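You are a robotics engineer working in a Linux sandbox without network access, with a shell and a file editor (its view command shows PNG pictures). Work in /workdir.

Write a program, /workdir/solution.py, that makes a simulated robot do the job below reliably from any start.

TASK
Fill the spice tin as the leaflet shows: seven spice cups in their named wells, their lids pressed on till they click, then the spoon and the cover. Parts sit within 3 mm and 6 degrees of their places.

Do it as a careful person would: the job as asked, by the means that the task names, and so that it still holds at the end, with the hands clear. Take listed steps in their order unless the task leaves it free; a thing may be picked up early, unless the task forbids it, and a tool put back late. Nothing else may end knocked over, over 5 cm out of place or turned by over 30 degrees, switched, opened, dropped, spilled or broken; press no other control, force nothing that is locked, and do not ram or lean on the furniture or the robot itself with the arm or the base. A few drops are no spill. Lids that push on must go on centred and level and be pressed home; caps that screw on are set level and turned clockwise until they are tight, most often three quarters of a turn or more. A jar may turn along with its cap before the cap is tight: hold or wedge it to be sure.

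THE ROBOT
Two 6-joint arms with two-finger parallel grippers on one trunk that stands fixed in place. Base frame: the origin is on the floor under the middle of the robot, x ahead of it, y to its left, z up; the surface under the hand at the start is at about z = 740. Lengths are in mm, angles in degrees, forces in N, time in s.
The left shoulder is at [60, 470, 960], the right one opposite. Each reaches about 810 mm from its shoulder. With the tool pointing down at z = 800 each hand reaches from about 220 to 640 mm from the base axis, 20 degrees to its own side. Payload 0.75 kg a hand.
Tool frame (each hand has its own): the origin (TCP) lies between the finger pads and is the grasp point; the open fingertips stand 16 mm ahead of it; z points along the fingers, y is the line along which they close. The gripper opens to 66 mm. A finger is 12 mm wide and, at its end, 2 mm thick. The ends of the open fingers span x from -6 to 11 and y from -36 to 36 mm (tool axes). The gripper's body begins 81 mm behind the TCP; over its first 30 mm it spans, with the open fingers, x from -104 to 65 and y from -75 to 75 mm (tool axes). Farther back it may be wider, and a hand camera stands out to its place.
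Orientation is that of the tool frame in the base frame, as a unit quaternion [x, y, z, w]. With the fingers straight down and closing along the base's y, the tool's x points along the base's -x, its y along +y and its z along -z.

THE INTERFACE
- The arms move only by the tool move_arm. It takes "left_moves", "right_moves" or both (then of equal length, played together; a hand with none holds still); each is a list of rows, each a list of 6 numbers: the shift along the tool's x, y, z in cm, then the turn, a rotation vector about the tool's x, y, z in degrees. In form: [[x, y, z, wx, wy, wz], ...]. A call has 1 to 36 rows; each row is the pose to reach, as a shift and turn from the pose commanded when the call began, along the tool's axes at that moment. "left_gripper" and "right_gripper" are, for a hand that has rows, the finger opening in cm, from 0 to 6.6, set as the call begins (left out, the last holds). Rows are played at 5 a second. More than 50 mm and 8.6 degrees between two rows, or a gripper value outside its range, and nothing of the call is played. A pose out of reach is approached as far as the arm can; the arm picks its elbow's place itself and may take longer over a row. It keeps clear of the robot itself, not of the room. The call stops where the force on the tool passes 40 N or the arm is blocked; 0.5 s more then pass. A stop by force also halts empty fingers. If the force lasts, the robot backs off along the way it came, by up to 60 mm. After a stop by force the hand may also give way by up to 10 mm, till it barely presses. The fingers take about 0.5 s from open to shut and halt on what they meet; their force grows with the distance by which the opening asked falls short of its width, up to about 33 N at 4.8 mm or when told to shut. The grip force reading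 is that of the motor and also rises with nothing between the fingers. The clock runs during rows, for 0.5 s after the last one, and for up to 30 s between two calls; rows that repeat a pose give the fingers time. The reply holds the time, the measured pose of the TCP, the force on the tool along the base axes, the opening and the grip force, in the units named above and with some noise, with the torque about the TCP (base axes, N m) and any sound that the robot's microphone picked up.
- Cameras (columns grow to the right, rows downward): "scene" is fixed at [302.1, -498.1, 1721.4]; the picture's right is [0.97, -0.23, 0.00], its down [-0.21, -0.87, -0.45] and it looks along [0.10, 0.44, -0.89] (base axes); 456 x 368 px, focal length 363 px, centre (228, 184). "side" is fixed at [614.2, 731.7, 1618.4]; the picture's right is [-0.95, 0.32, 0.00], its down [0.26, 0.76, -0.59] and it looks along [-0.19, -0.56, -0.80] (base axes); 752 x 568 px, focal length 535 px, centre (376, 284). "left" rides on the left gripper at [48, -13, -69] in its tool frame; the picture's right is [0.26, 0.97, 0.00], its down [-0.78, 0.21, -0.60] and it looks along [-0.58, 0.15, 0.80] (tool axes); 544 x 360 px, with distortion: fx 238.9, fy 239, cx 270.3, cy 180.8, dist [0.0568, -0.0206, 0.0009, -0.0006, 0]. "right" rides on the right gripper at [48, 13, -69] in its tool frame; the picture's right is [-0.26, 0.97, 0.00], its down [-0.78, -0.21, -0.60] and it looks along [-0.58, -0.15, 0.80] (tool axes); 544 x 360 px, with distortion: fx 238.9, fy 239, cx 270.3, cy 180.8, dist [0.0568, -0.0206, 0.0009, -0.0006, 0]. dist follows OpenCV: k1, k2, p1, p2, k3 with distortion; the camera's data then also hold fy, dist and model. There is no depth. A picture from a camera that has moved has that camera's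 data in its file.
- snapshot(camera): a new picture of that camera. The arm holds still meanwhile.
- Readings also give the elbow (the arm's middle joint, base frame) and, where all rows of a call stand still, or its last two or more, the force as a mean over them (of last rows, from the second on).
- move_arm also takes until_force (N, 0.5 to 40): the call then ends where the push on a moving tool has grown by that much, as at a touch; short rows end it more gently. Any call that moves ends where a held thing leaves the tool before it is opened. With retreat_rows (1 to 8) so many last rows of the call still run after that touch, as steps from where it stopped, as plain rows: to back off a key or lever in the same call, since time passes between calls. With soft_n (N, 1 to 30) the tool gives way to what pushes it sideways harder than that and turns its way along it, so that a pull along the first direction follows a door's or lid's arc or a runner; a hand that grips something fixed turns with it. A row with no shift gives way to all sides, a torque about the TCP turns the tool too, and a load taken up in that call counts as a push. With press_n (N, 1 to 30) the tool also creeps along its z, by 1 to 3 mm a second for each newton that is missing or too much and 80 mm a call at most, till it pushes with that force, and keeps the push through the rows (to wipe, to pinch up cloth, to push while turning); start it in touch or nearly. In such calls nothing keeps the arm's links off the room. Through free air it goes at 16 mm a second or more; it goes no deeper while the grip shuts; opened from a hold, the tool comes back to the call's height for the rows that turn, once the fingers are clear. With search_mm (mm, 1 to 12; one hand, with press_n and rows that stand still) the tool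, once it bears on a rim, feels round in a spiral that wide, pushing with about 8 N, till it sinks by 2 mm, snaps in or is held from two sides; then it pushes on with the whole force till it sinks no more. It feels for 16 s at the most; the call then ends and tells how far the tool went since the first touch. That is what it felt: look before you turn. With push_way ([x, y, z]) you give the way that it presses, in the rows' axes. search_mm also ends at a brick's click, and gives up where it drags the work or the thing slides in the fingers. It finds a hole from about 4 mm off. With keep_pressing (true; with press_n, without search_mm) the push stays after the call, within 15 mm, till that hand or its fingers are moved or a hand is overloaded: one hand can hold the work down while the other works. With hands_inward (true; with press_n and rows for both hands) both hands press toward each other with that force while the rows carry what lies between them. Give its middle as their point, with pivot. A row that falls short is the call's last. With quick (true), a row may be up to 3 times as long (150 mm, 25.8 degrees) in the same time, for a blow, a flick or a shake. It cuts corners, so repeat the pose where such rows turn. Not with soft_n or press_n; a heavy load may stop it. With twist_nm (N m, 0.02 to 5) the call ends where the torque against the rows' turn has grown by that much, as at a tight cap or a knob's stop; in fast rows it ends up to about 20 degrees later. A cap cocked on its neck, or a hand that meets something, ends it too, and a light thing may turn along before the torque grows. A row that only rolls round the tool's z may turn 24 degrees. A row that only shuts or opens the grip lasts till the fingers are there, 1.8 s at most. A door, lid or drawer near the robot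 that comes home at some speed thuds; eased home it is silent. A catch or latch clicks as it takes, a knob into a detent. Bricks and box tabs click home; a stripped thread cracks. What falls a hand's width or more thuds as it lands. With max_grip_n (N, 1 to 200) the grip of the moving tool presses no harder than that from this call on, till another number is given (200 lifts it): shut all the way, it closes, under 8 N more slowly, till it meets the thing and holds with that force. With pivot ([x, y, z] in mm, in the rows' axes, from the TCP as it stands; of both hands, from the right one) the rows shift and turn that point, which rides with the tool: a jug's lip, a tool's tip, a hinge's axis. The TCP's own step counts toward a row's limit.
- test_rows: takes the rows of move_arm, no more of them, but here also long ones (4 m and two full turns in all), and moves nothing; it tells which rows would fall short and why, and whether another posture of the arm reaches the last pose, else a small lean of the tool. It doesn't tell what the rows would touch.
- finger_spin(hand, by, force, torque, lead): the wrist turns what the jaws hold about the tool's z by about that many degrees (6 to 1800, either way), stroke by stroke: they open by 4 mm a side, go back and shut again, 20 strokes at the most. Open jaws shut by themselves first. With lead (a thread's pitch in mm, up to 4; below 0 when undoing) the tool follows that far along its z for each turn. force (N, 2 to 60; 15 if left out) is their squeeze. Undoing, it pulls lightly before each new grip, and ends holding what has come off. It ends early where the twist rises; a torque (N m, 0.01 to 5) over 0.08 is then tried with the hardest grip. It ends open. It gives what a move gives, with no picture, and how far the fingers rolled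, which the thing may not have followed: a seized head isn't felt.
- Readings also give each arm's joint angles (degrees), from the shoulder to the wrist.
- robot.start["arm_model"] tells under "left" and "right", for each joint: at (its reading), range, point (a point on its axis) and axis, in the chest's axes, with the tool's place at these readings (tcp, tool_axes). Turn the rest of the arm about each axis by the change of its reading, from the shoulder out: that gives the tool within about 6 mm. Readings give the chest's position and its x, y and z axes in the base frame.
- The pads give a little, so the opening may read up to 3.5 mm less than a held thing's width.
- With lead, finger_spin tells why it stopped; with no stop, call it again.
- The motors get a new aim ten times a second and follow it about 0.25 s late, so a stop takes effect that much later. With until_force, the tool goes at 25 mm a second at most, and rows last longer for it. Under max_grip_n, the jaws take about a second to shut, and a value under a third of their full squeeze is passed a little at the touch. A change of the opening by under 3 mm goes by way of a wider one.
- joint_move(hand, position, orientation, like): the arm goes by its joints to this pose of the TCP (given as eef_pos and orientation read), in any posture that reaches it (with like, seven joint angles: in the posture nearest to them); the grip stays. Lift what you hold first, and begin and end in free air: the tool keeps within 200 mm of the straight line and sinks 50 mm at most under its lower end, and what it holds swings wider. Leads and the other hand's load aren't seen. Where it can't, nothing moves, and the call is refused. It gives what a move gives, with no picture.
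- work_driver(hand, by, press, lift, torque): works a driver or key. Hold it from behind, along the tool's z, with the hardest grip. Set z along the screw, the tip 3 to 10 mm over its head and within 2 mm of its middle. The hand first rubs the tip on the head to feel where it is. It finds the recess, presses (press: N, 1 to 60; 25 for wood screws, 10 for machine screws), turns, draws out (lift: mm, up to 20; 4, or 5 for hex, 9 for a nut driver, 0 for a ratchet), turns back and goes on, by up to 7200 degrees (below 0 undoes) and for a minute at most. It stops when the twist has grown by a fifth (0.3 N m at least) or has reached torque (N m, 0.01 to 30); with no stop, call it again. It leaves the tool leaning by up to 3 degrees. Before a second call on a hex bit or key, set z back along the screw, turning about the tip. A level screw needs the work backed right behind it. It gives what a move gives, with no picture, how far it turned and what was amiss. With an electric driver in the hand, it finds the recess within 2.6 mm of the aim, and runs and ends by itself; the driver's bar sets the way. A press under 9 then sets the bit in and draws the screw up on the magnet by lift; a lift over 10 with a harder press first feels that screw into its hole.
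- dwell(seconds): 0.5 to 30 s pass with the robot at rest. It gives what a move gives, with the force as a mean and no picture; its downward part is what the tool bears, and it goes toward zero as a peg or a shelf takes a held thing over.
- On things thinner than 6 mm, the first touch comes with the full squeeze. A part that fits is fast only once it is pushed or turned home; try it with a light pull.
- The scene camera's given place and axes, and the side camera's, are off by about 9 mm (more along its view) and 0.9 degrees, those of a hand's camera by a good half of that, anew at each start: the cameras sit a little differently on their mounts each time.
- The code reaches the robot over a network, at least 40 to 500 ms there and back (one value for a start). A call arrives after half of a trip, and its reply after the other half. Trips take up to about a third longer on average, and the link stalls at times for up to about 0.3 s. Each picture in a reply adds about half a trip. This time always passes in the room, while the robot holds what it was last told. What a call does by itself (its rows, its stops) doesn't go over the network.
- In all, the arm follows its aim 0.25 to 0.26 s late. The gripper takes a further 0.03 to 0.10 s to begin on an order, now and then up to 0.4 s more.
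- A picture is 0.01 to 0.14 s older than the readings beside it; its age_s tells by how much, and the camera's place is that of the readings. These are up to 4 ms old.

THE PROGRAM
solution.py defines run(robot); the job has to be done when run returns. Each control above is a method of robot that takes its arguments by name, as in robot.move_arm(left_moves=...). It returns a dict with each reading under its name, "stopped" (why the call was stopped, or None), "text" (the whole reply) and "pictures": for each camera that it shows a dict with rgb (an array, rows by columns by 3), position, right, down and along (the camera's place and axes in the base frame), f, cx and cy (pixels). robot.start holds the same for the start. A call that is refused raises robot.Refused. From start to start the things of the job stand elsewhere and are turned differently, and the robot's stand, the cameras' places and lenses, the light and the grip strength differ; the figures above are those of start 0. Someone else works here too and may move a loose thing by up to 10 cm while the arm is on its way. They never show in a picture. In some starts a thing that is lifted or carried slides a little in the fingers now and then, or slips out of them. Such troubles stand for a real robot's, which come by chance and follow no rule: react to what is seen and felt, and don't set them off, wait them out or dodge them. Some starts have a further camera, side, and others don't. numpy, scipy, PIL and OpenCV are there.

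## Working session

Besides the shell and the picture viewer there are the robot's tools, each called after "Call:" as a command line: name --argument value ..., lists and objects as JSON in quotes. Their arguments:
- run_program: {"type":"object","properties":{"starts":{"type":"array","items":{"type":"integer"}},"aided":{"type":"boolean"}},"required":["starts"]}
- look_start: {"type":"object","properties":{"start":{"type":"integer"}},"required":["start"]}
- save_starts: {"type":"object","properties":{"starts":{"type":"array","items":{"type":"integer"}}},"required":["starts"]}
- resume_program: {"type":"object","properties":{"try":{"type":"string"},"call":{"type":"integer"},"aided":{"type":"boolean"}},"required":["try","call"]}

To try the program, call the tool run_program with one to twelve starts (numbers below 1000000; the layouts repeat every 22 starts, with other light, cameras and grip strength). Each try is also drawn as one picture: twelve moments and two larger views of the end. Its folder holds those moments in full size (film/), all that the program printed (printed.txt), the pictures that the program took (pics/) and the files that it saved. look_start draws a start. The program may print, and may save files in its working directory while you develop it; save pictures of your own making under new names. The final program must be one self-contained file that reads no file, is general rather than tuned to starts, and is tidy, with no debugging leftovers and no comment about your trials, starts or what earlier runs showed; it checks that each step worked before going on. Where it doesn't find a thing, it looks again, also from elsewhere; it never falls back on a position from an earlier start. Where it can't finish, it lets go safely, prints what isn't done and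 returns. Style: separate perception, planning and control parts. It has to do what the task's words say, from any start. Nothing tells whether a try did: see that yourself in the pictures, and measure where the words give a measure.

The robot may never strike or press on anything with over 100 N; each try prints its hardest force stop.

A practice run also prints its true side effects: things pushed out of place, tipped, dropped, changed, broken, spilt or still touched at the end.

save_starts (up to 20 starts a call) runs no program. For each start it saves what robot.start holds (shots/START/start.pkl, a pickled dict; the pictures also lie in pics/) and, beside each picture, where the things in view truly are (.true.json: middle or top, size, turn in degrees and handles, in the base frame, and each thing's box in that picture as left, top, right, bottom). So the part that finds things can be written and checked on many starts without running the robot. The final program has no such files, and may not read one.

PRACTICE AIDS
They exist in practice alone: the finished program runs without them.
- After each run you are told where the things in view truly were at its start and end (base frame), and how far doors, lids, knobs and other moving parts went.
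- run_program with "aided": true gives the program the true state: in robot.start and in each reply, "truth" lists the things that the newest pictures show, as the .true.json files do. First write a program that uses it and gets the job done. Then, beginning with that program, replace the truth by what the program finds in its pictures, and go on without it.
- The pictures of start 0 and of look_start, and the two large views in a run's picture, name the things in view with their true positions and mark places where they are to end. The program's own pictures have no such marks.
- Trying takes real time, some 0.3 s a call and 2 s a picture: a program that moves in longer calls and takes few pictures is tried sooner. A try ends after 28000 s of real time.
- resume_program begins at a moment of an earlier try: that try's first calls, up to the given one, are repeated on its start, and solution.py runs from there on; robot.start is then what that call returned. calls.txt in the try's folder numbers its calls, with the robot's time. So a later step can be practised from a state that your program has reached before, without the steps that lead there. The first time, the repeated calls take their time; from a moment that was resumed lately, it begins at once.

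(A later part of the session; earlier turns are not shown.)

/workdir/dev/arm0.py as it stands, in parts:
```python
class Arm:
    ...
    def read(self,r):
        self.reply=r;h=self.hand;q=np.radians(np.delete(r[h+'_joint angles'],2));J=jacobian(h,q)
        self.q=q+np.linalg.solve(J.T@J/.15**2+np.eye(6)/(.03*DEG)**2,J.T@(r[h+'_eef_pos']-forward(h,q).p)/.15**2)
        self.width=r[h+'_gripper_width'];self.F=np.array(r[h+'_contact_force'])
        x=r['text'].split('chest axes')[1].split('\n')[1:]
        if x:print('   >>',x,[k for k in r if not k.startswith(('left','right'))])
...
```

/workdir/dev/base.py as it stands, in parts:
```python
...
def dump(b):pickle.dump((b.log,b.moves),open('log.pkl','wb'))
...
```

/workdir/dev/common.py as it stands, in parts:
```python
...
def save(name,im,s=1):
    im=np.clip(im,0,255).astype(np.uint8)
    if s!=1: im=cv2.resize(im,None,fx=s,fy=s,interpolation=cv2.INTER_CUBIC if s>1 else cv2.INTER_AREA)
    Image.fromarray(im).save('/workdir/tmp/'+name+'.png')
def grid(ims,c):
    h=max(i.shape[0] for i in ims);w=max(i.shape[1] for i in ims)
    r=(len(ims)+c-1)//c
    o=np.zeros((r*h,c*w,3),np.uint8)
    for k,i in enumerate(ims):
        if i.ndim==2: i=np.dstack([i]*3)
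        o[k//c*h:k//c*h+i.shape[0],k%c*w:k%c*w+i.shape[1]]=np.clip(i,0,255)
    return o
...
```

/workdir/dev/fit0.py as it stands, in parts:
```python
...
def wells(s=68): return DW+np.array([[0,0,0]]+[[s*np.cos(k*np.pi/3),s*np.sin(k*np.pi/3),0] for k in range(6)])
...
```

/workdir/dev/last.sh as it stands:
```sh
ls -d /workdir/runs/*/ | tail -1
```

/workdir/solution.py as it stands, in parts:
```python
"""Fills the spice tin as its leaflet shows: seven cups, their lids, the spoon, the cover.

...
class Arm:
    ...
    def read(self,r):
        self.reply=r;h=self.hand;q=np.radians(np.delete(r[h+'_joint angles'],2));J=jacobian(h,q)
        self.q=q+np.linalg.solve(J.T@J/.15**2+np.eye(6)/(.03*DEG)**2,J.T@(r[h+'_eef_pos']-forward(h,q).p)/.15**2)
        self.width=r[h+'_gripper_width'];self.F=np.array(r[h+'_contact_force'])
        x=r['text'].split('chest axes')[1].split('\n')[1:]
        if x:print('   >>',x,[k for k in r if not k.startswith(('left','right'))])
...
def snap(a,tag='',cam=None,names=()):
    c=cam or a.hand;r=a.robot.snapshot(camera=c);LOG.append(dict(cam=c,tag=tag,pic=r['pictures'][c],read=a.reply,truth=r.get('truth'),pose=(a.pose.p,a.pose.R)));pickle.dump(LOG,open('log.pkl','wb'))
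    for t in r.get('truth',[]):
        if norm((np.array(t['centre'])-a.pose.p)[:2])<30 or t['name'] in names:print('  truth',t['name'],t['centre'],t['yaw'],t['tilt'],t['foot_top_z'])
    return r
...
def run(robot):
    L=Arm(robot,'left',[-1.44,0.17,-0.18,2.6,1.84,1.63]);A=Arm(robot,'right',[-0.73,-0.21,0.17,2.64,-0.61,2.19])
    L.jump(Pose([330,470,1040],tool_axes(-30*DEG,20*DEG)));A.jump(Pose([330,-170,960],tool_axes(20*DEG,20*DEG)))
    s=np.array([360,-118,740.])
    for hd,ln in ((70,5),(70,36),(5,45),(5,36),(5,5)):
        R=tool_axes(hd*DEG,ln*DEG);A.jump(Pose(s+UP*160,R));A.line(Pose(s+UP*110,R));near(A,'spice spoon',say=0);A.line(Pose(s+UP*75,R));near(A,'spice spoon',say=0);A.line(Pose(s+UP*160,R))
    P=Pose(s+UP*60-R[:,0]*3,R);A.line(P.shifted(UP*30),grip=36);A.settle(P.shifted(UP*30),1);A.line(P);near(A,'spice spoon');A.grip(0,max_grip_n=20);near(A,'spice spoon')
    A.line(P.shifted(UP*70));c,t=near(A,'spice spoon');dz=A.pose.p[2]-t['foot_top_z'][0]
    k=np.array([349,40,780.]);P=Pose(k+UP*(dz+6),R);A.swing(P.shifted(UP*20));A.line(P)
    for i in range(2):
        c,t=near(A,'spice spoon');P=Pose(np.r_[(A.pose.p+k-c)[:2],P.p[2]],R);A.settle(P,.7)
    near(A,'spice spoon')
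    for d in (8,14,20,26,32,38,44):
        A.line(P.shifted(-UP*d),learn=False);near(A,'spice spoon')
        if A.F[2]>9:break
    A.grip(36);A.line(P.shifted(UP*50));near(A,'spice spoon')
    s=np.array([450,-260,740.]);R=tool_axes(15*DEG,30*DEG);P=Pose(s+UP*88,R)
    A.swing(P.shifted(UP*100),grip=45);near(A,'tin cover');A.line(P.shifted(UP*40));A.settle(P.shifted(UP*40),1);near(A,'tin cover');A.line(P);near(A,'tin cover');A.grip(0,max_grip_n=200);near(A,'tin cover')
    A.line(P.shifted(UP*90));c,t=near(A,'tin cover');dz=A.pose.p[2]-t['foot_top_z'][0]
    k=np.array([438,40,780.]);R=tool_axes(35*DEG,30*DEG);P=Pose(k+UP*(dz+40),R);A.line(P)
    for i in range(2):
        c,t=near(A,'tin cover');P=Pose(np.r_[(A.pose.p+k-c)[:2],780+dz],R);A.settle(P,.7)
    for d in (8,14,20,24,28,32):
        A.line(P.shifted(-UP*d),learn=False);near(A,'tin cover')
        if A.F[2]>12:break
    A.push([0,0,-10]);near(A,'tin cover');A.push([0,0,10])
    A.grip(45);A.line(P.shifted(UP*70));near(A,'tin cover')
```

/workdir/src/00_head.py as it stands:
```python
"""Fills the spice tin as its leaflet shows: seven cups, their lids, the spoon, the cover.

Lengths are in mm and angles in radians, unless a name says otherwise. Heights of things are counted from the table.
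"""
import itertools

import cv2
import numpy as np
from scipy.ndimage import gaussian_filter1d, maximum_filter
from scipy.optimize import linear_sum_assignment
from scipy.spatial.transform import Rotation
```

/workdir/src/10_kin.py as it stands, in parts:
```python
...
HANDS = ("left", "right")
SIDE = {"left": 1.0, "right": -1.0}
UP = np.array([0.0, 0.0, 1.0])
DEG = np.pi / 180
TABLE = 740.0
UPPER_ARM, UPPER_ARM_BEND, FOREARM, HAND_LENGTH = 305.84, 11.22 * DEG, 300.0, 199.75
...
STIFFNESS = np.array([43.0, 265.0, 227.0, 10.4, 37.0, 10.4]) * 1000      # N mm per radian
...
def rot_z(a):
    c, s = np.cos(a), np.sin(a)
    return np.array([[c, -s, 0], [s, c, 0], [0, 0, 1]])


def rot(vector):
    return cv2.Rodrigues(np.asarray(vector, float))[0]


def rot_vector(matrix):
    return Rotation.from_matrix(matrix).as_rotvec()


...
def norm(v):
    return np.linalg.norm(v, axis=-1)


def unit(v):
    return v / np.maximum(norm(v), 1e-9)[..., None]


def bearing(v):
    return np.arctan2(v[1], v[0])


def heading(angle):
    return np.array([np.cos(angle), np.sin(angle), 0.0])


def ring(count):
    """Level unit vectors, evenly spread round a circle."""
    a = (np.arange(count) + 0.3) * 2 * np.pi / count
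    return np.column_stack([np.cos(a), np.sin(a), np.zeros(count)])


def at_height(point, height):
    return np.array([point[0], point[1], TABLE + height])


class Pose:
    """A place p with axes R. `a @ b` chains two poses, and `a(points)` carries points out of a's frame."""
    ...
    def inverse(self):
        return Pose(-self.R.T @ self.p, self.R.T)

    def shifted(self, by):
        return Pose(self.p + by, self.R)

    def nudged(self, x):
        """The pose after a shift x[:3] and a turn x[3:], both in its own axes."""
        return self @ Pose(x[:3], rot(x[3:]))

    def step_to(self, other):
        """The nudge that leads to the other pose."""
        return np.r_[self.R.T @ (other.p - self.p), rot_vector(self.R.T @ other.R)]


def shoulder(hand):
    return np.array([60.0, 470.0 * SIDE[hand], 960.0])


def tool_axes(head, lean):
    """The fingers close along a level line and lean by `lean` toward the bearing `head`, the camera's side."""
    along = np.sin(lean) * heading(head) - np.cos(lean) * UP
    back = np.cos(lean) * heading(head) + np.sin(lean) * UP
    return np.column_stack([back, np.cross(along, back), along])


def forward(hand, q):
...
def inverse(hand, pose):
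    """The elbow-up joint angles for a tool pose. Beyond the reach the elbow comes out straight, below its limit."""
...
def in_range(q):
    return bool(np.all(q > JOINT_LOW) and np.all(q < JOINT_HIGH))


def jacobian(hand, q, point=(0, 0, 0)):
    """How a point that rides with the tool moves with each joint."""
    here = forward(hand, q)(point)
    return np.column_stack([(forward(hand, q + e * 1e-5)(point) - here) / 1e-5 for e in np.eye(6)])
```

```bash
cd /workdir
cat > src/20_view.py <<'E'


# ======================================================================================================================
# Perception: pictures from the hand cameras
# ======================================================================================================================

MOUNT = {"left": Pose([47.9, -12.55, -69.57], rot(np.radians([-31.133, -23.982, 72.428]))),
         "right": Pose([47.63, 12.25, -69.61], rot(np.radians([-25.67, -33.345, 100.792])))}


class Calibration:
    """What an arm's readings leave out: an offset of each joint, and how the camera sits on its mount."""

    def __init__(self, hand, errors=np.zeros(12)):
        self.hand = hand
        self.set(errors)

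    def set(self, errors):
        self.errors = np.array(errors)
        self.offset, self.mount = self.errors[:6], MOUNT[self.hand].nudged(self.errors[6:])

    def tool(self, q):
        return forward(self.hand, q + self.offset)

    def camera(self, q):
        return self.tool(q) @ self.mount


def sample(image, pixels):
    """The image's values at an array of pixel places; zero outside it."""
    rows = pixels.reshape(len(pixels), -1, 2).astype(np.float32)
    return cv2.remap(image, rows, None, cv2.INTER_LINEAR).reshape(pixels.shape[:-1] + image.shape[2:])


class View:
    """One picture of a hand camera. `free` marks the pixels that the fingers leave uncovered."""

    def __init__(self, picture, calibration, opening):
        self.calibration, self.opening = calibration, opening
        self.image = picture["rgb"].astype(np.float32)
        self.focal = np.array([picture["f"], picture.get("fy", picture["f"])])
        self.centre = np.array([picture["cx"], picture["cy"]])
        self.distortion = picture.get("dist", np.zeros(5))
        axes = rot(rot_vector(np.column_stack([picture["right"], picture["down"], picture["along"]])))
        self.q = inverse(calibration.hand, Pose(picture["position"], axes) @ MOUNT[calibration.hand].inverse())
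        self.refresh()

    def refresh(self):
        """Takes up the calibration as it now stands."""
        self.tool, self.camera = self.calibration.tool(self.q), self.calibration.camera(self.q)
        self.free = np.zeros(self.image.shape[:2], np.float32)
        self.free[2:-2, 2:-2] = 1
        for side, part in itertools.product((-1, 1), FINGER_PARTS):
            self.free = self.without(self.tool((part + [0, self.opening / 2, 0]) * [1, side, 1]))

    def without(self, corners):
        """The free pixels, less those that a convex body with these corners covers."""
        hull = cv2.convexHull(np.clip(self.project(corners), -20000, 20000).round().astype(np.int32))
        return cv2.polylines(cv2.fillConvexPoly(self.free.copy(), hull, 0), [hull], True, 0, 5)

    def project(self, points):
        seen = (points - self.camera.p) @ self.camera.R
        depth = np.maximum(seen[..., 2], 2)
        x, y = seen[..., 0] / depth, seen[..., 1] / depth
        k1, k2, p1, p2, k3 = self.distortion
        r2 = np.minimum(x * x + y * y, 2.2)
        gain = 1 + r2 * (k1 + r2 * (k2 + r2 * k3)) + 2 * np.clip(p1 * y + p2 * x, -0.1, 0.1)
        return np.stack([x * gain + p2 * r2, y * gain + p1 * r2], axis=-1) * self.focal + self.centre
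E
cat > src/15_shapes.py <<'E'


# ======================================================================================================================
# The shapes of the hand and of the parts
# ======================================================================================================================

def finger_slice(z):
    """Points round a finger's cross-section, in the tool frame, with y counted outward from its pad."""
    half_width, thickness = 6 + (16 - z) * 0.215, 2 + (16 - z) * 0.385
    return [[3 + k * half_width, y, z] for k in (-1, 0, 1) for y in (0, thickness)]


FINGER_ROOT = [[x, y, z] for x in (-24, 30) for y in (0, 24) for z in (-48, -62)]
FINGER_PARTS = (np.array(finger_slice(16) + finger_slice(-40)), np.array(finger_slice(-40) + FINGER_ROOT))
FINGER = np.array(sum((finger_slice(z) for z in (16, 12, 8, 4, 0, -5, -10, -18, -28, -40)), FINGER_ROOT))
HAND_BODY = np.array([[x, y, z] for x, z in ((-99, -96), (-108, -117), (-60, -113)) for y in (-21, 0, 21)]
                     + [[x, y, -81] for x in (-35, 0, 35) for y in (-75, -50, -25, 0, 25, 50, 75)]
                     + [[65, y, z] for y in (-35, 0, 35) for z in (-60, -100)], float)


def hand_points(opening):
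    finger = FINGER + [0, opening / 2, 0]
    return np.vstack([finger, finger * [1, -1, 1], HAND_BODY])
E
cat > src/60_arm.py <<'E'


# ======================================================================================================================
# Control: one soft arm
# ======================================================================================================================

class Setback(Exception):
    """A step did not work; it may be tried again."""


class Arm:
    """Moves one arm so that it arrives in spite of its joints' sag and friction. All poses are calibrated ones."""

    SMALLEST_TURN = np.array([0.03, 0.05, 0.1, 0.12, 0.12, 0.3]) * DEG

    def __init__(self, robot, hand):
        self.robot, self.hand, self.calibration = robot, hand, Calibration(hand)
        self.aim = None                   # the joint angles of the pose last commanded
        self.in_step = False              # whether the robot is known to hold that very aim
        self.way = np.ones(6)             # the way each joint last turned
        self.bias = np.zeros((2, 6))      # what the lag model has missed of late, for either way
        self.load = 0.0                   # the weight in the fingers, N
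        self.sounds = []
        self.take(robot.start)

    def take(self, reply):
        """Keeps a reply's readings; the finely read TCP sharpens the coarsely read joint angles."""
        q = np.radians(np.delete(reply[self.hand + "_joint angles"], 2))
        J, miss = jacobian(self.hand, q), reply[self.hand + "_eef_pos"] - forward(self.hand, q).p
        self.reading = q + np.linalg.solve(J.T @ J + np.eye(6) * (5 / DEG) ** 2, J.T @ miss)
        self.opening = reply[self.hand + "_gripper_width"]
        self.force = np.array(reply[self.hand + "_contact_force"])
        if reply.get("heard"):
            self.sounds.append(str(reply["heard"]))

    @property
    def q(self):
        return self.reading + self.calibration.offset

    @property
    def pose(self):
        return forward(self.hand, self.q)

    def look(self):
        return View(self.robot.snapshot(camera=self.hand)["pictures"][self.hand], self.calibration, self.opening)

    def get_in_step(self):
        """Rows count from the commanded pose, which only a move to an absolute pose makes known. Needs free air."""
        if not self.in_step:
            pose = forward(self.hand, self.reading).shifted(5 * UP)
            aim = inverse(self.hand, pose)
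            self.take(self.robot.joint_move(hand=self.hand, position=pose.p.tolist(),
                                            orientation=Rotation.from_matrix(pose.R).as_quat().tolist(),
                                            like=np.insert(aim / DEG, 2, 0).tolist()))
            self.aim, self.in_step = aim, True

    def play(self, aims, opening=None, **options):
        """Commands a list of joint aims, cut into rows and calls of lawful length."""
        steps = []
        for a, b in zip([self.aim] + list(aims), aims):
            step = forward(self.hand, a).step_to(forward(self.hand, b))
            count = int(max(norm(step[:3]) / 44, norm(step[3:]) / (7.5 * DEG))) + 1
            steps += list(np.linspace(a, b, count + 1)[1:])
        if opening is not None:
            options[self.hand + "_gripper"] = opening / 10
        for part in np.array_split(steps, (len(steps) + 35) // 36):
            origin = forward(self.hand, self.aim)
            rows = [origin.step_to(forward(self.hand, q)) / np.repeat([10, DEG], 3) for q in part]
            reply = self.robot.move_arm(**{self.hand + "_moves": np.array(rows).tolist()}, **options)
            self.take(reply)
            self.aim = part[-1]
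            if reply["stopped"]:
                self.aim, self.in_step = self.reading, False
                raise Setback("the move stopped: %s" % reply["stopped"])

    def bend(self, q, force, point=(0, 0, 0)):
        """How far the joints give to a force on the tool."""
        return jacobian(self.hand, q, point).T @ force / STIFFNESS

    def lag(self, q):
        """How far each joint sags, and how far it trails its aim through friction."""
        lever = (2 * UPPER_ARM * np.sin(q[1] + UPPER_ARM_BEND) + 1.2 * FOREARM * np.sin(q[1] + q[2])
                 + 77 * np.sin(q[1] + q[2] + q[4])) / 1000
        sag = np.array([0, 0.25 + 1.15 * lever, 0.55, 0, 0.1, 0]) * DEG + self.bend(q, -self.load * UP)
        return sag, np.array([0.22, 0.22 + 0.65 * lever, 0.45, 0.16, 0.15, 0.3]) * DEG

    def follow(self, path, learn=True, **options):
        """Goes along a list of joint angles. `learn` is for moves that end in free air."""
        goal, aim, aims, moved = self.reading, self.aim, [], np.zeros(6, bool)
        for q in np.array(path) - self.calibration.offset:
            turns = (abs(q - goal) > self.SMALLEST_TURN) | (moved & ((q - goal) * self.way > 0))
            self.way, goal, moved = np.where(turns, np.sign(q - goal), self.way), np.where(turns, q, goal), moved | turns
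            sag, trail = self.lag(q)
            aim = np.where(turns, q - sag + trail * self.way - np.where(self.way > 0, *self.bias), aim)
            aims.append(aim)
        self.play(aims, **options)
        if learn:
            miss = np.clip(np.where(moved, self.reading - goal, 0), -DEG, DEG)
            self.bias += miss * np.where([self.way > 0, self.way < 0], 0.4, 0.15)

    def line(self, goal, step=20, **options):
        start = self.pose
        turn = start.step_to(goal)[3:]
        shares = eased(max(norm(goal.p - start.p) / step, norm(turn) / (5 * DEG)))
        self.follow([inverse(self.hand, Pose(start.p + (goal.p - start.p) * s, start.R @ rot(turn * s)))
                     for s in shares], **options)

    def set_fingers(self, opening, squeeze=200):
        self.play([self.aim] * 2, opening=opening, max_grip_n=squeeze)
E
cat >> src/10_kin.py <<'E'


def eased(steps):
    """Shares of a way, up to 1, that start and end gently and lie about 1 / steps apart at the most."""
    count = int(steps) + 1
    speed = np.minimum(np.minimum(np.arange(1, count + 3), np.arange(count + 2, 0, -1)), 3) if count > 1 else [1]
    return np.cumsum(speed) / np.sum(speed)
E
cat > dev/x.py <<'E'
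import pickle
LOG=[]
def run(robot):
    A={h:Arm(robot,h) for h in HANDS};T=[]
    def note(r):
        for t in r.get('truth',[]):
            if not any(o['name']==t['name'] and norm(np.subtract(o['centre'],t['centre']))<30 for o in T):T.append(t)
    note(robot.start)
    def snap(a,tag):
        r=robot.snapshot(camera=a.hand);note(r);LOG.append(dict(hand=a.hand,tag=tag,pic=r['pictures'][a.hand],opening=a.opening,truth=r.get('truth')))
    def go(a,P):
        q=inverse(a.hand,P)
        if not in_range(q):print('no',a.hand,P.p.round());return False
        n=max(norm(P.p-a.pose.p)/38,abs(q-a.q).max()/(7*DEG));a.follow([a.q+(q-a.q)*s for s in eased(n)]+[q]);return True
    def park(a):go(a,Pose([320,SIDE[a.hand]*490,1040],tool_axes(SIDE[a.hand]*30*DEG,15*DEG)))
    def az(h,p):return bearing(p-shoulder(h))
    try:
        for a in A.values():a.get_in_step();park(a)
        for h in HANDS[::-1]:
            a=A[h];s=SIDE[h]
            for x,y,l in [(280,420,8),(270,400,34),(410,420,34),(550,420,34),(550,130,34),(410,130,34),(270,130,34),(280,130,8)]:
                if go(a,Pose([x,s*y,1000],tool_axes(s*10*DEG,l*DEG))):snap(a,'survey')
            tin=at_height([t for t in T if t['name']=='spice tin'][0]['centre'],15)
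            for off,l,d in [(15,45,210),(15,15,200),(20,5,290),(50,35,270),(60,10,200),(90,30,210),(120,5,230),(150,15,260)]:
                R=tool_axes(az(h,tin)+s*off*DEG,l*DEG);C=Pose([0,0,0],R)@MOUNT[h];P=Pose(tin-C(unit(np.array([0,-.35,1]))*d),R)
                P.p[2]=max(P.p[2],875)
                while not in_range(inverse(h,P)) and norm(P.p-tin)<400:P=P.shifted(-heading(az(h,tin))*10+UP*4)
                if go(a,P):snap(a,'calib')
            near=lambda n:sorted([t for t in T if t['name'].endswith(n) and 300<norm((t['centre']-shoulder(h))[:2])<660],key=lambda t:-s*t['centre'][1])
            for t in near('lid')[:3]+(near('spoon')+near('cover') if h=='right' else near('cup')[:2]):
                p=at_height(t['centre'],125 if t['name']!='tin cover' else 170);r=norm((p-shoulder(h))[:2]);R=tool_axes(az(h,p)+s*(15 if r>500 else 50)*DEG,25*DEG)
                if go(a,Pose(p+UP*15,R)):
                    snap(a,t['name'])
                    if t['name'] in('cup lid','spice spoon'):a.line(Pose(at_height(p,t['size'][2]+40),R));snap(a,'close');a.line(Pose(p+UP*15,R))
            if h=='left' and abs(tin[0]-608)<3:
                w=at_height(tin,26)+68*heading(153*DEG);R=tool_axes(az(h,w)+15*DEG,12*DEG);go(a,Pose(w+UP*100,R));a.line(Pose(w,R),opening=0)
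                for d in (40,70,100):a.line(Pose(w+d*heading(185*DEG),R),step=6,learn=False);print(a.pose.p-w,a.force)
                a.line(a.pose.shifted([5,0,0]));a.line(a.pose.shifted(UP*100))
            park(a)
    finally:pickle.dump((LOG,T),open('log.pkl','wb'))
E
cat src/*.py dev/x.py > solution.py
```

```text
(no output)
```

Call:
run_program --starts '[9]' --aided true

```text
start 9: the program ran to its end; ended at 191 s after 114 calls; force stops 0; side effects: none; picture: runs/011_start9/film.png
truly, at the start (base frame, mm): spice tin middle [608.0, 149.0, 760.0], turned -87.0 degrees; garam masala cup middle [408.0, 272.0, 761.0], turned -105.0 degrees; turmeric cup middle [515.0, 648.0, 761.0], turned -120.0 degrees; chilli cup middle [442.0, 352.0, 761.0], turned -106.0 degrees; cardamom cup middle [750.0, 434.0, 761.0], turned -8.0 degrees; mustard cup middle [398.0, 549.0, 761.0], turned -123.0 degrees; coriander cup middle [677.0, 347.0, 761.0], turned 107.0 degrees; mace cup middle [487.0, 514.0, 761.0], turned 165.0 degrees; spice spoon middle [488.0, -20.0, 774.0], turned -90.0 degrees; tin cover middle [623.0, -181.0, 787.0], turned -83.0 degrees; cup lid middle [660.0, 513.0, 751.0], turned 152.0 degrees; cup lid middle [408.0, 134.0, 751.0], turned 161.0 degrees; cup lid middle [409.0, 35.0, 751.0], turned -101.0 degrees; cup lid middle [414.0, -45.0, 751.0], turned -85.0 degrees; cup lid middle [415.0, -147.0, 751.0], turned -108.0 degrees; cup lid middle [411.0, -241.0, 751.0], turned -126.0 degrees
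truly, at the end (base frame, mm): spice tin middle [547.0, 157.0, 760.0], turned -79.0 degrees; garam masala cup middle [408.0, 272.0, 761.0], turned -105.0 degrees; turmeric cup middle [515.0, 648.0, 761.0], turned -120.0 degrees; chilli cup middle [442.0, 352.0, 761.0], turned -106.0 degrees; cardamom cup middle [750.0, 434.0, 761.0], turned -8.0 degrees; mustard cup middle [398.0, 549.0, 761.0], turned -123.0 degrees; coriander cup middle [677.0, 347.0, 761.0], turned 107.0 degrees; mace cup middle [487.0, 514.0, 761.0], turned 165.0 degrees; spice spoon middle [488.0, -20.0, 774.0], turned -90.0 degrees; tin cover middle [623.0, -181.0, 787.0], turned -83.0 degrees; cup lid middle [660.0, 513.0, 751.0], turned 152.0 degrees; cup lid middle [406.0, 134.0, 752.0], turned 160.0 degrees; cup lid middle [409.0, 35.0, 751.0], turned -101.0 degrees; cup lid middle [414.0, -45.0, 751.0], turned -85.0 degrees; cup lid middle [415.0, -147.0, 751.0], turned -108.0 degrees; cup lid middle [411.0, -241.0, 751.0], turned -126.0 degrees
no right [ 449.  -53. 1073.]
no right [ 412.  -47. 1051.]
[-34.69358184  -1.5144969    2.1019347 ] [10.6 -5.3 -3.8]
[-63.18502636  -4.70191557   2.26000745] [10.4 -5.  -2.4]
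[-92.51422998  -6.86714699   2.95023775] [ 9.2 -5.6 -3.3]
```

```bash
cd /workdir/dev && python -c "
from common import *
L,T=pickle.load(open('$(sh last.sh)log.pkl','rb'));print(len(L))
save('a',grid([l['pic']['rgb'] for l in L if l['tag'] in('survey','calib')],6),.5)
"
```

```text
47
```

View /workdir/tmp/a.png

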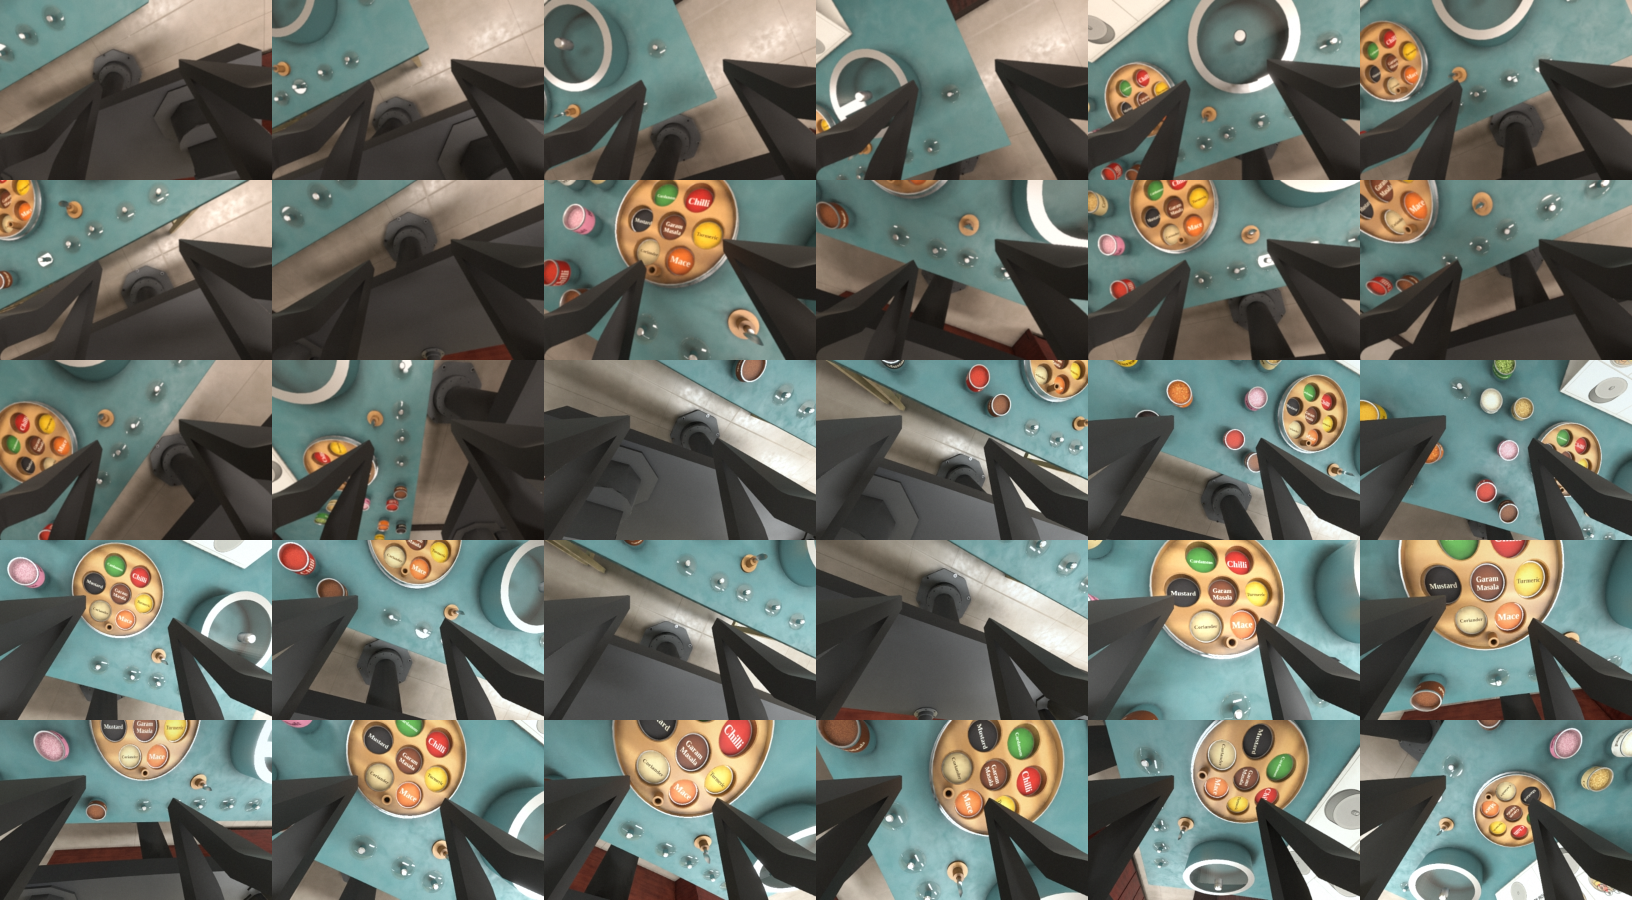

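```bash
cd /workdir
cat >> src/15_shapes.py <<'E'


def circle(radius, height, centre=(0, 0, 0)):
    """The edge of a level circle, as pairs of points close together."""
    outward = ring(int(np.clip(radius * 1.5, 28, 150)))
    points = centre + outward * radius + UP * height
    return np.stack([points, points + 0.1 * np.cross(UP, outward)], axis=1)


def circles(rings, centre=(0, 0, 0)):
    return np.vstack([circle(radius, height, centre) for radius, height in rings])


def cylinder(radius, height):
    return np.vstack([ring(24) * radius, ring(24) * radius + UP * height])


# The wells in the leaflet's order, in the tin's frame, and the colours of their labels.
WELLS = {"garam masala": np.zeros(3), "cardamom": 68 * heading(120 * DEG), "chilli": 68 * heading(60 * DEG),
         "turmeric": 68 * heading(0), "mace": 68 * heading(300 * DEG), "coriander": 68 * heading(240 * DEG),
         "mustard": 68 * heading(180 * DEG)}
LABEL_COLOURS = {"garam masala": (120, 65, 50), "cardamom": (75, 150, 60), "chilli": (195, 45, 45),
                 "turmeric": (225, 185, 45), "mace": (235, 125, 55), "coriander": (195, 175, 125),
                 "mustard": (58, 55, 58)}
SOCKET = np.array([0.0, -89.0, 0.0])
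LABEL_RADIUS, WELL_RADIUS, WELL_FLOOR, WELL_TOP = 25.6, 27.5, 4.0, 16.0
WELL_RINGS = ((WELL_RADIUS, WELL_TOP), (28.8, 17.8))
RIM_RINGS = ((108.7, 27.8), (110.9, 28.4))
SOCKET_RINGS = ((5.0, 38.7), (9.0, 40.0))
E
cat > src/25_fit.py <<'E'


# ======================================================================================================================
# Perception: fitting a known shape to the edges in a picture
# ======================================================================================================================

Fit = namedtuple("Fit", "pose support seen information")


def tint(colours):
    """Colour coordinates that hardly change with the brightness of the light."""
    log = np.log(np.asarray(colours, np.float32) + 12)
    return np.stack([log[..., 0] - log[..., 1], log[..., 1] - log[..., 2], 0.35 * log.mean(-1)], axis=-1)


def spread(level, height, tilt_degrees, turn_degrees=0.01):
    """How far a pose may be off, in each of its six ways."""
    return np.array([level, level, height, tilt_degrees * DEG, tilt_degrees * DEG, turn_degrees * DEG])


def nearest_edges(view, edges, free, scale, inside=None):
    """Seeks each expected edge along its normal. Gives the pixels found, the normals and a weight (-1: covered).

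    With `inside`, the edge sought is where that colour ends.
    """
    pixels = view.project(edges)
    along, pixels = unit(pixels[:, 1] - pixels[:, 0]), pixels[:, 0]
    across = along[:, ::-1] * [-1, 1]
    reach = np.ceil(3 + 2.5 * scale)
    offsets = np.arange(-reach, reach + 0.1, 0.5)
    places = pixels[:, None] + across[:, None] * offsets[:, None]
    colours = sum(sample(view.image, places + k * along[:, None]) for k in (-1, 0, 1)) / 3
    if inside is None:
        slope = 2 * norm(gaussian_filter1d(colours, 1.1, axis=1, order=1))
    else:
        likeness = np.exp(-(norm(tint(colours) - tint(inside)[:, None]) / 0.16) ** 2)
        slope = -150 * gaussian_filter1d(likeness, 2.0, axis=1, order=1)
    before, peak, after = slope[:, :-2], slope[:, 1:-1], slope[:, 2:]
    found = offsets[1:-1] + 0.25 * np.clip((before - after) / np.minimum(before - 2 * peak + after, -1e-6), -1, 1)
    strength = np.where((peak > before) & (peak >= after) & (peak > 3), peak, 0)
    best = np.arange(len(edges)), np.argmax(strength * np.exp(-(found / (2.8 * scale)) ** 2), axis=1)
    weight = np.where(sample(free, places).min(1) > 0.99, np.minimum(strength[best] / 15, 1), -1)
    return pixels + across * found[best][:, None], across, weight


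def fit_edges(view, edges, guess, doubt, free=None, scales=(1.2, 0.8, 0.5, 0.4), inside=None):
    """The pose near `guess` at which a shape's edges lie on those of the picture. `doubt` is a spread.

    Also tells which share of the edges can be seen, and which share of those was found.
    """
    x, prior = np.zeros(6), np.diag(doubt ** -2.0)
    for scale in scales:
        pixels, across, weight = nearest_edges(view, guess.nudged(x)(edges), view.free if free is None else free,
                                               scale, inside)

        def misses(nudge):
            return np.sum((view.project(guess.nudged(nudge)(edges[:, 0])) - pixels) * across, axis=1)

        J = slopes(misses, x)
        base = misses(x) - J @ x
        for _ in range(6):
            trust = np.maximum(weight, 0) / (1 + ((base + J @ x) / scale) ** 2) ** 2
            information = J.T @ (J * trust[:, None]) + prior
            x = -np.linalg.solve(information, J.T @ (trust * base))
    seen = weight >= 0
    found = (weight > 0) & (abs(base + J @ x) < 0.7)
    return Fit(guess.nudged(x), found.sum() / max(seen.sum(), 1), seen.mean(), information)


def plan_grid(centre, reach, cell):
    """Points of a square grid on the table, x along the first axis."""
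    steps = np.arange(-round(reach / cell), round(reach / cell) + 1) * cell
    x, y = np.meshgrid(centre[0] + steps, centre[1] + steps, indexing="ij")
    return np.dstack([x, y, np.full_like(x, TABLE)])


def sight_line(points, eye, height):
    """Where the lines from the points to the eye pass a level."""
    return points + (eye - points) * (height - points[..., 2:]) / (eye[2] - points[..., 2:])


def hidden_by(points, eye, foot, radius, height):
    """Which points an upright cylinder hides from the eye."""
    start, run = (points - foot)[..., :2], (sight_line(points, eye, foot[2] + height) - points)[..., :2]
    share = np.clip(-np.sum(start * run, -1) / np.maximum(np.sum(run * run, -1), 1e-9), 0, 1)
    return (points[..., 2] < foot[2] + height - 1) & (norm(start + run * share[..., None]) < radius)
E
cat > src/30_tin.py <<'E'


# ======================================================================================================================
# Perception: the tin, and each arm's calibration by it
# ======================================================================================================================

def tin_edges(eye, filled):
    """The tin's edges that show from `eye` (in its frame), with cups in the wells named in `filled`."""
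    parts = [circles(RIM_RINGS), circles(SOCKET_RINGS, SOCKET)]
    for name, well in WELLS.items():
        if name in filled:
            parts.append(circles(CUP.rings, well + UP * WELL_FLOOR)[::2])
        else:
            floor = circles(((LABEL_RADIUS, WELL_FLOOR), (WELL_RADIUS, WELL_FLOOR)), well)
            shows = norm((sight_line(floor[:, 0], eye, WELL_TOP) - well)[:, :2]) < WELL_RADIUS - 1
            parts += [floor[shows], circles(WELL_RINGS, well)]
    edges = np.vstack(parts)
    for name in filled:
        edges = edges[~hidden_by(edges[:, 0], eye, WELLS[name] + UP * WELL_FLOOR, CUP.radius + 1, CUP.height)]
    return edges


def spot_tin(view, around, reach, filled):
    """The tin's rough pose, from the pattern of its seven colours, and how well that pattern matches (up to 7)."""
    cell, border = 3.0, 23
    grid, tints, maps = plan_grid(around, reach + cell * border, cell), tint(view.image), []
    for name in WELLS:
        likeness = 1 - np.minimum(norm(tints - tint(LABEL_COLOURS[name])) / 0.45, 1.5)
        pixels = view.project(grid + UP * (WELL_FLOOR + 35 * (name in filled)))
        maps.append(cv2.GaussianBlur(sample(likeness * view.free, pixels), (0, 0), 3))
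    size, best = len(grid) - 2 * border, (-np.inf, None)
    for turn in np.arange(0, 360, 5) * DEG:
        corners = border + np.round(np.array(list(WELLS.values())) @ rot_z(turn).T / cell).astype(int)
        total = sum(m[i:i + size, j:j + size] for m, (i, j, _) in zip(maps, corners))
        if total.max() > best[0]:
            i, j = np.unravel_index(total.argmax(), total.shape)
            best = total.max(), Pose(grid[i + border, j + border], rot_z(turn))
    return best[1], best[0]


def fit_labels(view, guess, doubt, filled):
    """Betters a rough pose of the tin by the outlines of the labels in its empty wells."""
    eye, edges, colours = guess.inverse()(view.camera.p), [], []
    for name in set(WELLS) - set(filled):
        well = WELLS[name]
        label, brim = circle(LABEL_RADIUS - 0.5, WELL_FLOOR, well), circle(WELL_RADIUS - 0.5, WELL_TOP, well)
        edges.append(np.vstack([label[norm((sight_line(label[:, 0], eye, WELL_TOP) - well)[:, :2]) < WELL_RADIUS],
                                brim[norm((sight_line(brim[:, 0], eye, WELL_FLOOR) - well)[:, :2]) < LABEL_RADIUS]]))
        pixels = view.project(guess(well + 17 * ring(40) + UP * WELL_FLOOR))
        shown = sample(view.image, pixels)[sample(view.free, pixels) > 0.99]
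        colours += [np.median(shown, axis=0) if len(shown) else LABEL_COLOURS[name]] * len(edges[-1])
    if not colours:
        return guess
    return fit_edges(view, np.vstack(edges), guess, doubt, scales=(4, 2.5, 1.5, 1), inside=np.array(colours)).pose


def fit_tin(view, guess, doubt, filled=(), **options):
    return fit_edges(view, tin_edges(guess.inverse()(view.camera.p), filled), guess, doubt, **options)


def find_tin(view, around, reach, doubt, filled=()):
    """Seeks the tin within `reach` of a point. Gives its fit, or None."""
    guess, match = spot_tin(view, around, reach, filled)
    if match < 1.5:
        return None
    for _ in range(2):
        guess = fit_labels(view, guess, doubt, filled)
    fit = fit_tin(view, guess, doubt, filled, scales=(3, 2, 1.2, 0.8, 0.5, 0.4)[0 if filled else 2:])
    return fit if fit.support > 0.45 and fit.seen > 0.3 else None


CALIBRATION_DOUBT = np.r_[np.array([0.001, 0.7, 0.7, 3, 3, 3]) * DEG, [5] * 3, [0.6 * DEG] * 3, spread(100, 0.3, 0.01, 20)]
POSTURE_NOISE = spread(0.25, 0.25, 0.06, 0.06)


def calibrate(calibration, sightings):
    """Finds the errors that make all (view, fit) pairs show one level tin on the table.

    Gives the tin's pose and how many of the pairs agree with it. The waist's offset can't be told and stays zero.
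    """
    shown = [view.camera.inverse() @ fit.pose for view, fit in sightings]
    weights = [np.linalg.cholesky(np.linalg.inv(np.linalg.inv(fit.information) + np.diag(POSTURE_NOISE ** 2))).T
               for _, fit in sightings]
    last = sightings[-1][1].pose
    guess = Pose(at_height(last.p, 0), rot_z(bearing(last.R[:, 0])))

    def misses(x):
        trial, tin = Calibration(calibration.hand, (x * CALIBRATION_DOUBT)[:12]), guess.nudged((x * CALIBRATION_DOUBT)[12:])
        return np.concatenate([weight @ tin.step_to(trial.camera(view.q) @ pose)
                               for (view, _), pose, weight in zip(sightings, shown, weights)] + [x])

    rough = least_squares(misses, np.zeros(18), loss="soft_l1", f_scale=2, x_scale="jac", max_nfev=60)
    fine = least_squares(misses, rough.x, loss="cauchy", f_scale=3, x_scale="jac", max_nfev=30)
    errors = fine.x * CALIBRATION_DOUBT
    calibration.set(errors[:12])
    return guess.nudged(errors[12:]), int(np.sum(norm(fine.fun[:-18].reshape(-1, 6)) < 7))
E
cat >> src/10_kin.py <<'E'


def slopes(function, x):
    """The Jacobian of a function, by small differences."""
    here = function(x)
    return np.column_stack([(function(x + e * 1e-5) - here) / 1e-5 for e in np.eye(len(x))])
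E
python - <<'E'
import re
s=open('/workdir/src/00_head.py').read()
s=s.replace("import itertools\n","import copy\nimport itertools\nfrom collections import namedtuple\n").replace("import linear_sum_assignment","import least_squares, linear_sum_assignment")
open('/workdir/src/00_head.py','w').write(s)
s=open('/workdir/src/10_kin.py').read()
s=s.replace("""    here = forward(hand, q)(point)
    return np.column_stack([(forward(hand, q + e * 1e-5)(point) - here) / 1e-5 for e in np.eye(6)])""","""    return slopes(lambda angles: forward(hand, angles)(point), q)""")
open('/workdir/src/10_kin.py','w').write(s)
E
cat > dev/S.py <<'E'
import glob,pickle,time,sys
from common import save,grid,truth,start
for _f in sorted(glob.glob('/workdir/src/*.py')):exec(compile(open(_f).read(),_f,'exec'))
np.set_printoptions(precision=2,suppress=True,linewidth=200)
def draw(v,edges,s=2,box=None,free=None):
    im=v.image*(.6+.4*(v.free if free is None else free)[...,None]);im=cv2.resize(im,None,fx=s,fy=s,interpolation=2).clip(0,255).astype(np.uint8)
    if len(edges):
        for u in v.project(edges[:,0] if edges.ndim==3 else edges):
            x,y=np.round((u+.5)*s-.5).astype(int)
            if 0<=x<im.shape[1] and 0<=y<im.shape[0]:im[y,x]=(255,0,255) ; im[y:y+1+(s>2),x:x+1+(s>2)]=(255,0,255)
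    if box is not None:
        c,h=box;u=v.project(c);im=cv2.getRectSubPix(im,(int(2*h*s),int(2*h*s)),(float(round(u[0]*s))+.5,float(round(u[1]*s))+.5))
    return im
E
cat > dev/t1.py <<'E'
from S import *
D=[]
for n in (3,7):
    L,_=pickle.load(open(f'../runs/004_start{n}/log.pkl','rb'));D.append([dict(hand=l['cam'],pic=l['pic'],opening=l['read'][l['cam']+'_gripper_width'],tag=l['tag']) for l in L if l['tag']=='tin'])
D.append([l for l in pickle.load(open('../runs/011_start9/log.pkl','rb'))[0] if l['tag'] in('survey','calib')])
ims=[]
for L in D:
  for h in HANDS:
    c=Calibration(h);S=[];t0=time.time();o=[]
    for l in L:
        if l['hand']!=h:continue
        v=View(l['pic'],c,l['opening']);g,m=spot_tin(v,[520,60],250,());f=find_tin(v,[520,60],250,spread(30,20,5,10));o.append('%.1f'%m+('/%.2f/%.1f'%(f.support,f.seen) if f else ''))
        if f:S.append((v,f))
    print(' '.join(o));t1=time.time();tin,k=calibrate(c,S);print(h,k,len(S),tin.p,c.errors[:6]/DEG,c.mount.p-MOUNT[h].p,c.errors[9:]/DEG,round(t1-t0,1),round(time.time()-t1,1))
    v=S[-2][0];v.refresh();ims.append(draw(v,tin(tin_edges(tin.inverse()(v.camera.p),())),1))
save('a',grid(ims,3))
E
cd dev && python t1.py
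```

```text
2.0/0.78/0.8 1.3 2.0/0.73/0.9 2.0/0.76/0.8 2.4/0.72/0.9 2.6/0.69/0.9 1.8 2.6/0.68/0.9 2.6/0.73/0.8 2.2/0.76/0.9 2.7/0.70/0.9 2.2/0.78/0.6 2.8/0.74/0.7 2.0/0.77/0.7 2.7/0.74/0.8 2.0 2.0/0.78/0.8 2.0 2.5/0.78/0.7 2.5/0.76/0.8 2.6 2.2 2.2 2.8/0.68/0.8 2.2/0.82/0.6 2.2
left 18 18 [429.21  58.76 740.17] [-0.    0.26 -0.3  -1.11  2.03  1.12] [ 3.2   3.34 -3.16] [-0.25 -0.42 -0.43] 3.4 0.4
2.6 1.9 1.6/0.86/0.6 2.3 1.5 1.3 2.1/0.65/0.9 2.2 2.0/0.73/0.8 1.4 1.6 2.0/0.66/0.9 2.7 2.9/0.73/0.8 2.6/0.72/0.7 2.1/0.71/0.9 1.6/0.69/0.9 2.0 1.9/0.70/0.8 1.6 2.3/0.71/0.8 1.8/0.68/0.9 2.5/0.72/0.8 2.3 1.3 1.6/0.67/0.8
right 13 13 [427.67  59.97 740.18] [ 0.    0.04 -0.35  1.77  0.26 -1.42] [ 0.59 -4.33 -3.51] [-0.38  0.28  0.2 ] 3.2 0.3
1.9 2.2/0.78/0.9 1.3 1.8 2.6/0.81/0.9 2.8/0.81/0.9 1.9/0.89/0.7 2.9 2.8/0.81/0.8 2.2/0.86/0.8 2.5 3.3/0.83/0.7 1.8/0.78/0.8 1.9/0.83/0.8 2.8/0.79/0.9 1.8/0.83/0.8 2.0/0.81/0.8 2.5/0.86/0.7 1.9 2.5/0.83/0.8 2.6 2.2/0.79/0.8 2.0/0.83/0.8 2.9 2.1 2.2/0.83/0.8
left 17 17 [426.06  31.4  740.16] [ 0.    0.1  -0.08  2.62  1.87  1.56] [ 0.18 -4.09  1.82] [-0.07  0.06  0.02] 3.4 0.5
3.1/0.72/0.9 2.0/0.71/0.8 1.6 2.0 1.4 1.5 1.9/0.65/0.9 1.9 2.3/0.74/0.8 1.4 1.7 1.8 2.0 3.1/0.68/0.9 2.9/0.76/0.8 3.0/0.73/0.9 3.0/0.71/0.7 2.3/0.71/0.8 2.7/0.72/0.9 1.8 2.0/0.70/0.8 1.8 3.0/0.68/0.9 2.1/0.65/0.9 2.3/0.76/0.7 1.6/0.68/0.8
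right 15 15 [432.76  47.88 739.95] [-0.   -0.07 -0.01  2.63 -0.59  2.41] [-0.25  0.6  -7.23] [0.17 0.26 0.3 ] 3.1 0.5
0.5 1.4 1.8/0.72/1.0 0.9 1.8/0.45/0.9 1.3 0.7 1.0 1.8/0.76/0.9 1.2 1.2 2.0 1.2 2.5 2.1/0.74/0.9 1.7/0.75/0.8
left 4 5 [606.5  133.23 739.98] [-0.    0.03 -0.33  4.22 -0.87 -1.91] [-0.36  4.13  4.67] [-0.06 -0.2  -0.12] 1.6 0.3
0.9 1.0 0.9 0.8 0.9 3.1/0.58/0.9 2.1 0.8 3.5/0.63/0.8 0.9 3.3/0.60/0.8 2.2/0.64/0.4 2.5/0.58/0.6 1.2
right 5 5 [592.4  159.77 740.02] [ 0.   -0.26 -0.33  3.71  2.22  0.12] [ 3.17  1.   -0.71] [ 0.55 -0.25 -0.18] 1.4 0.2
```

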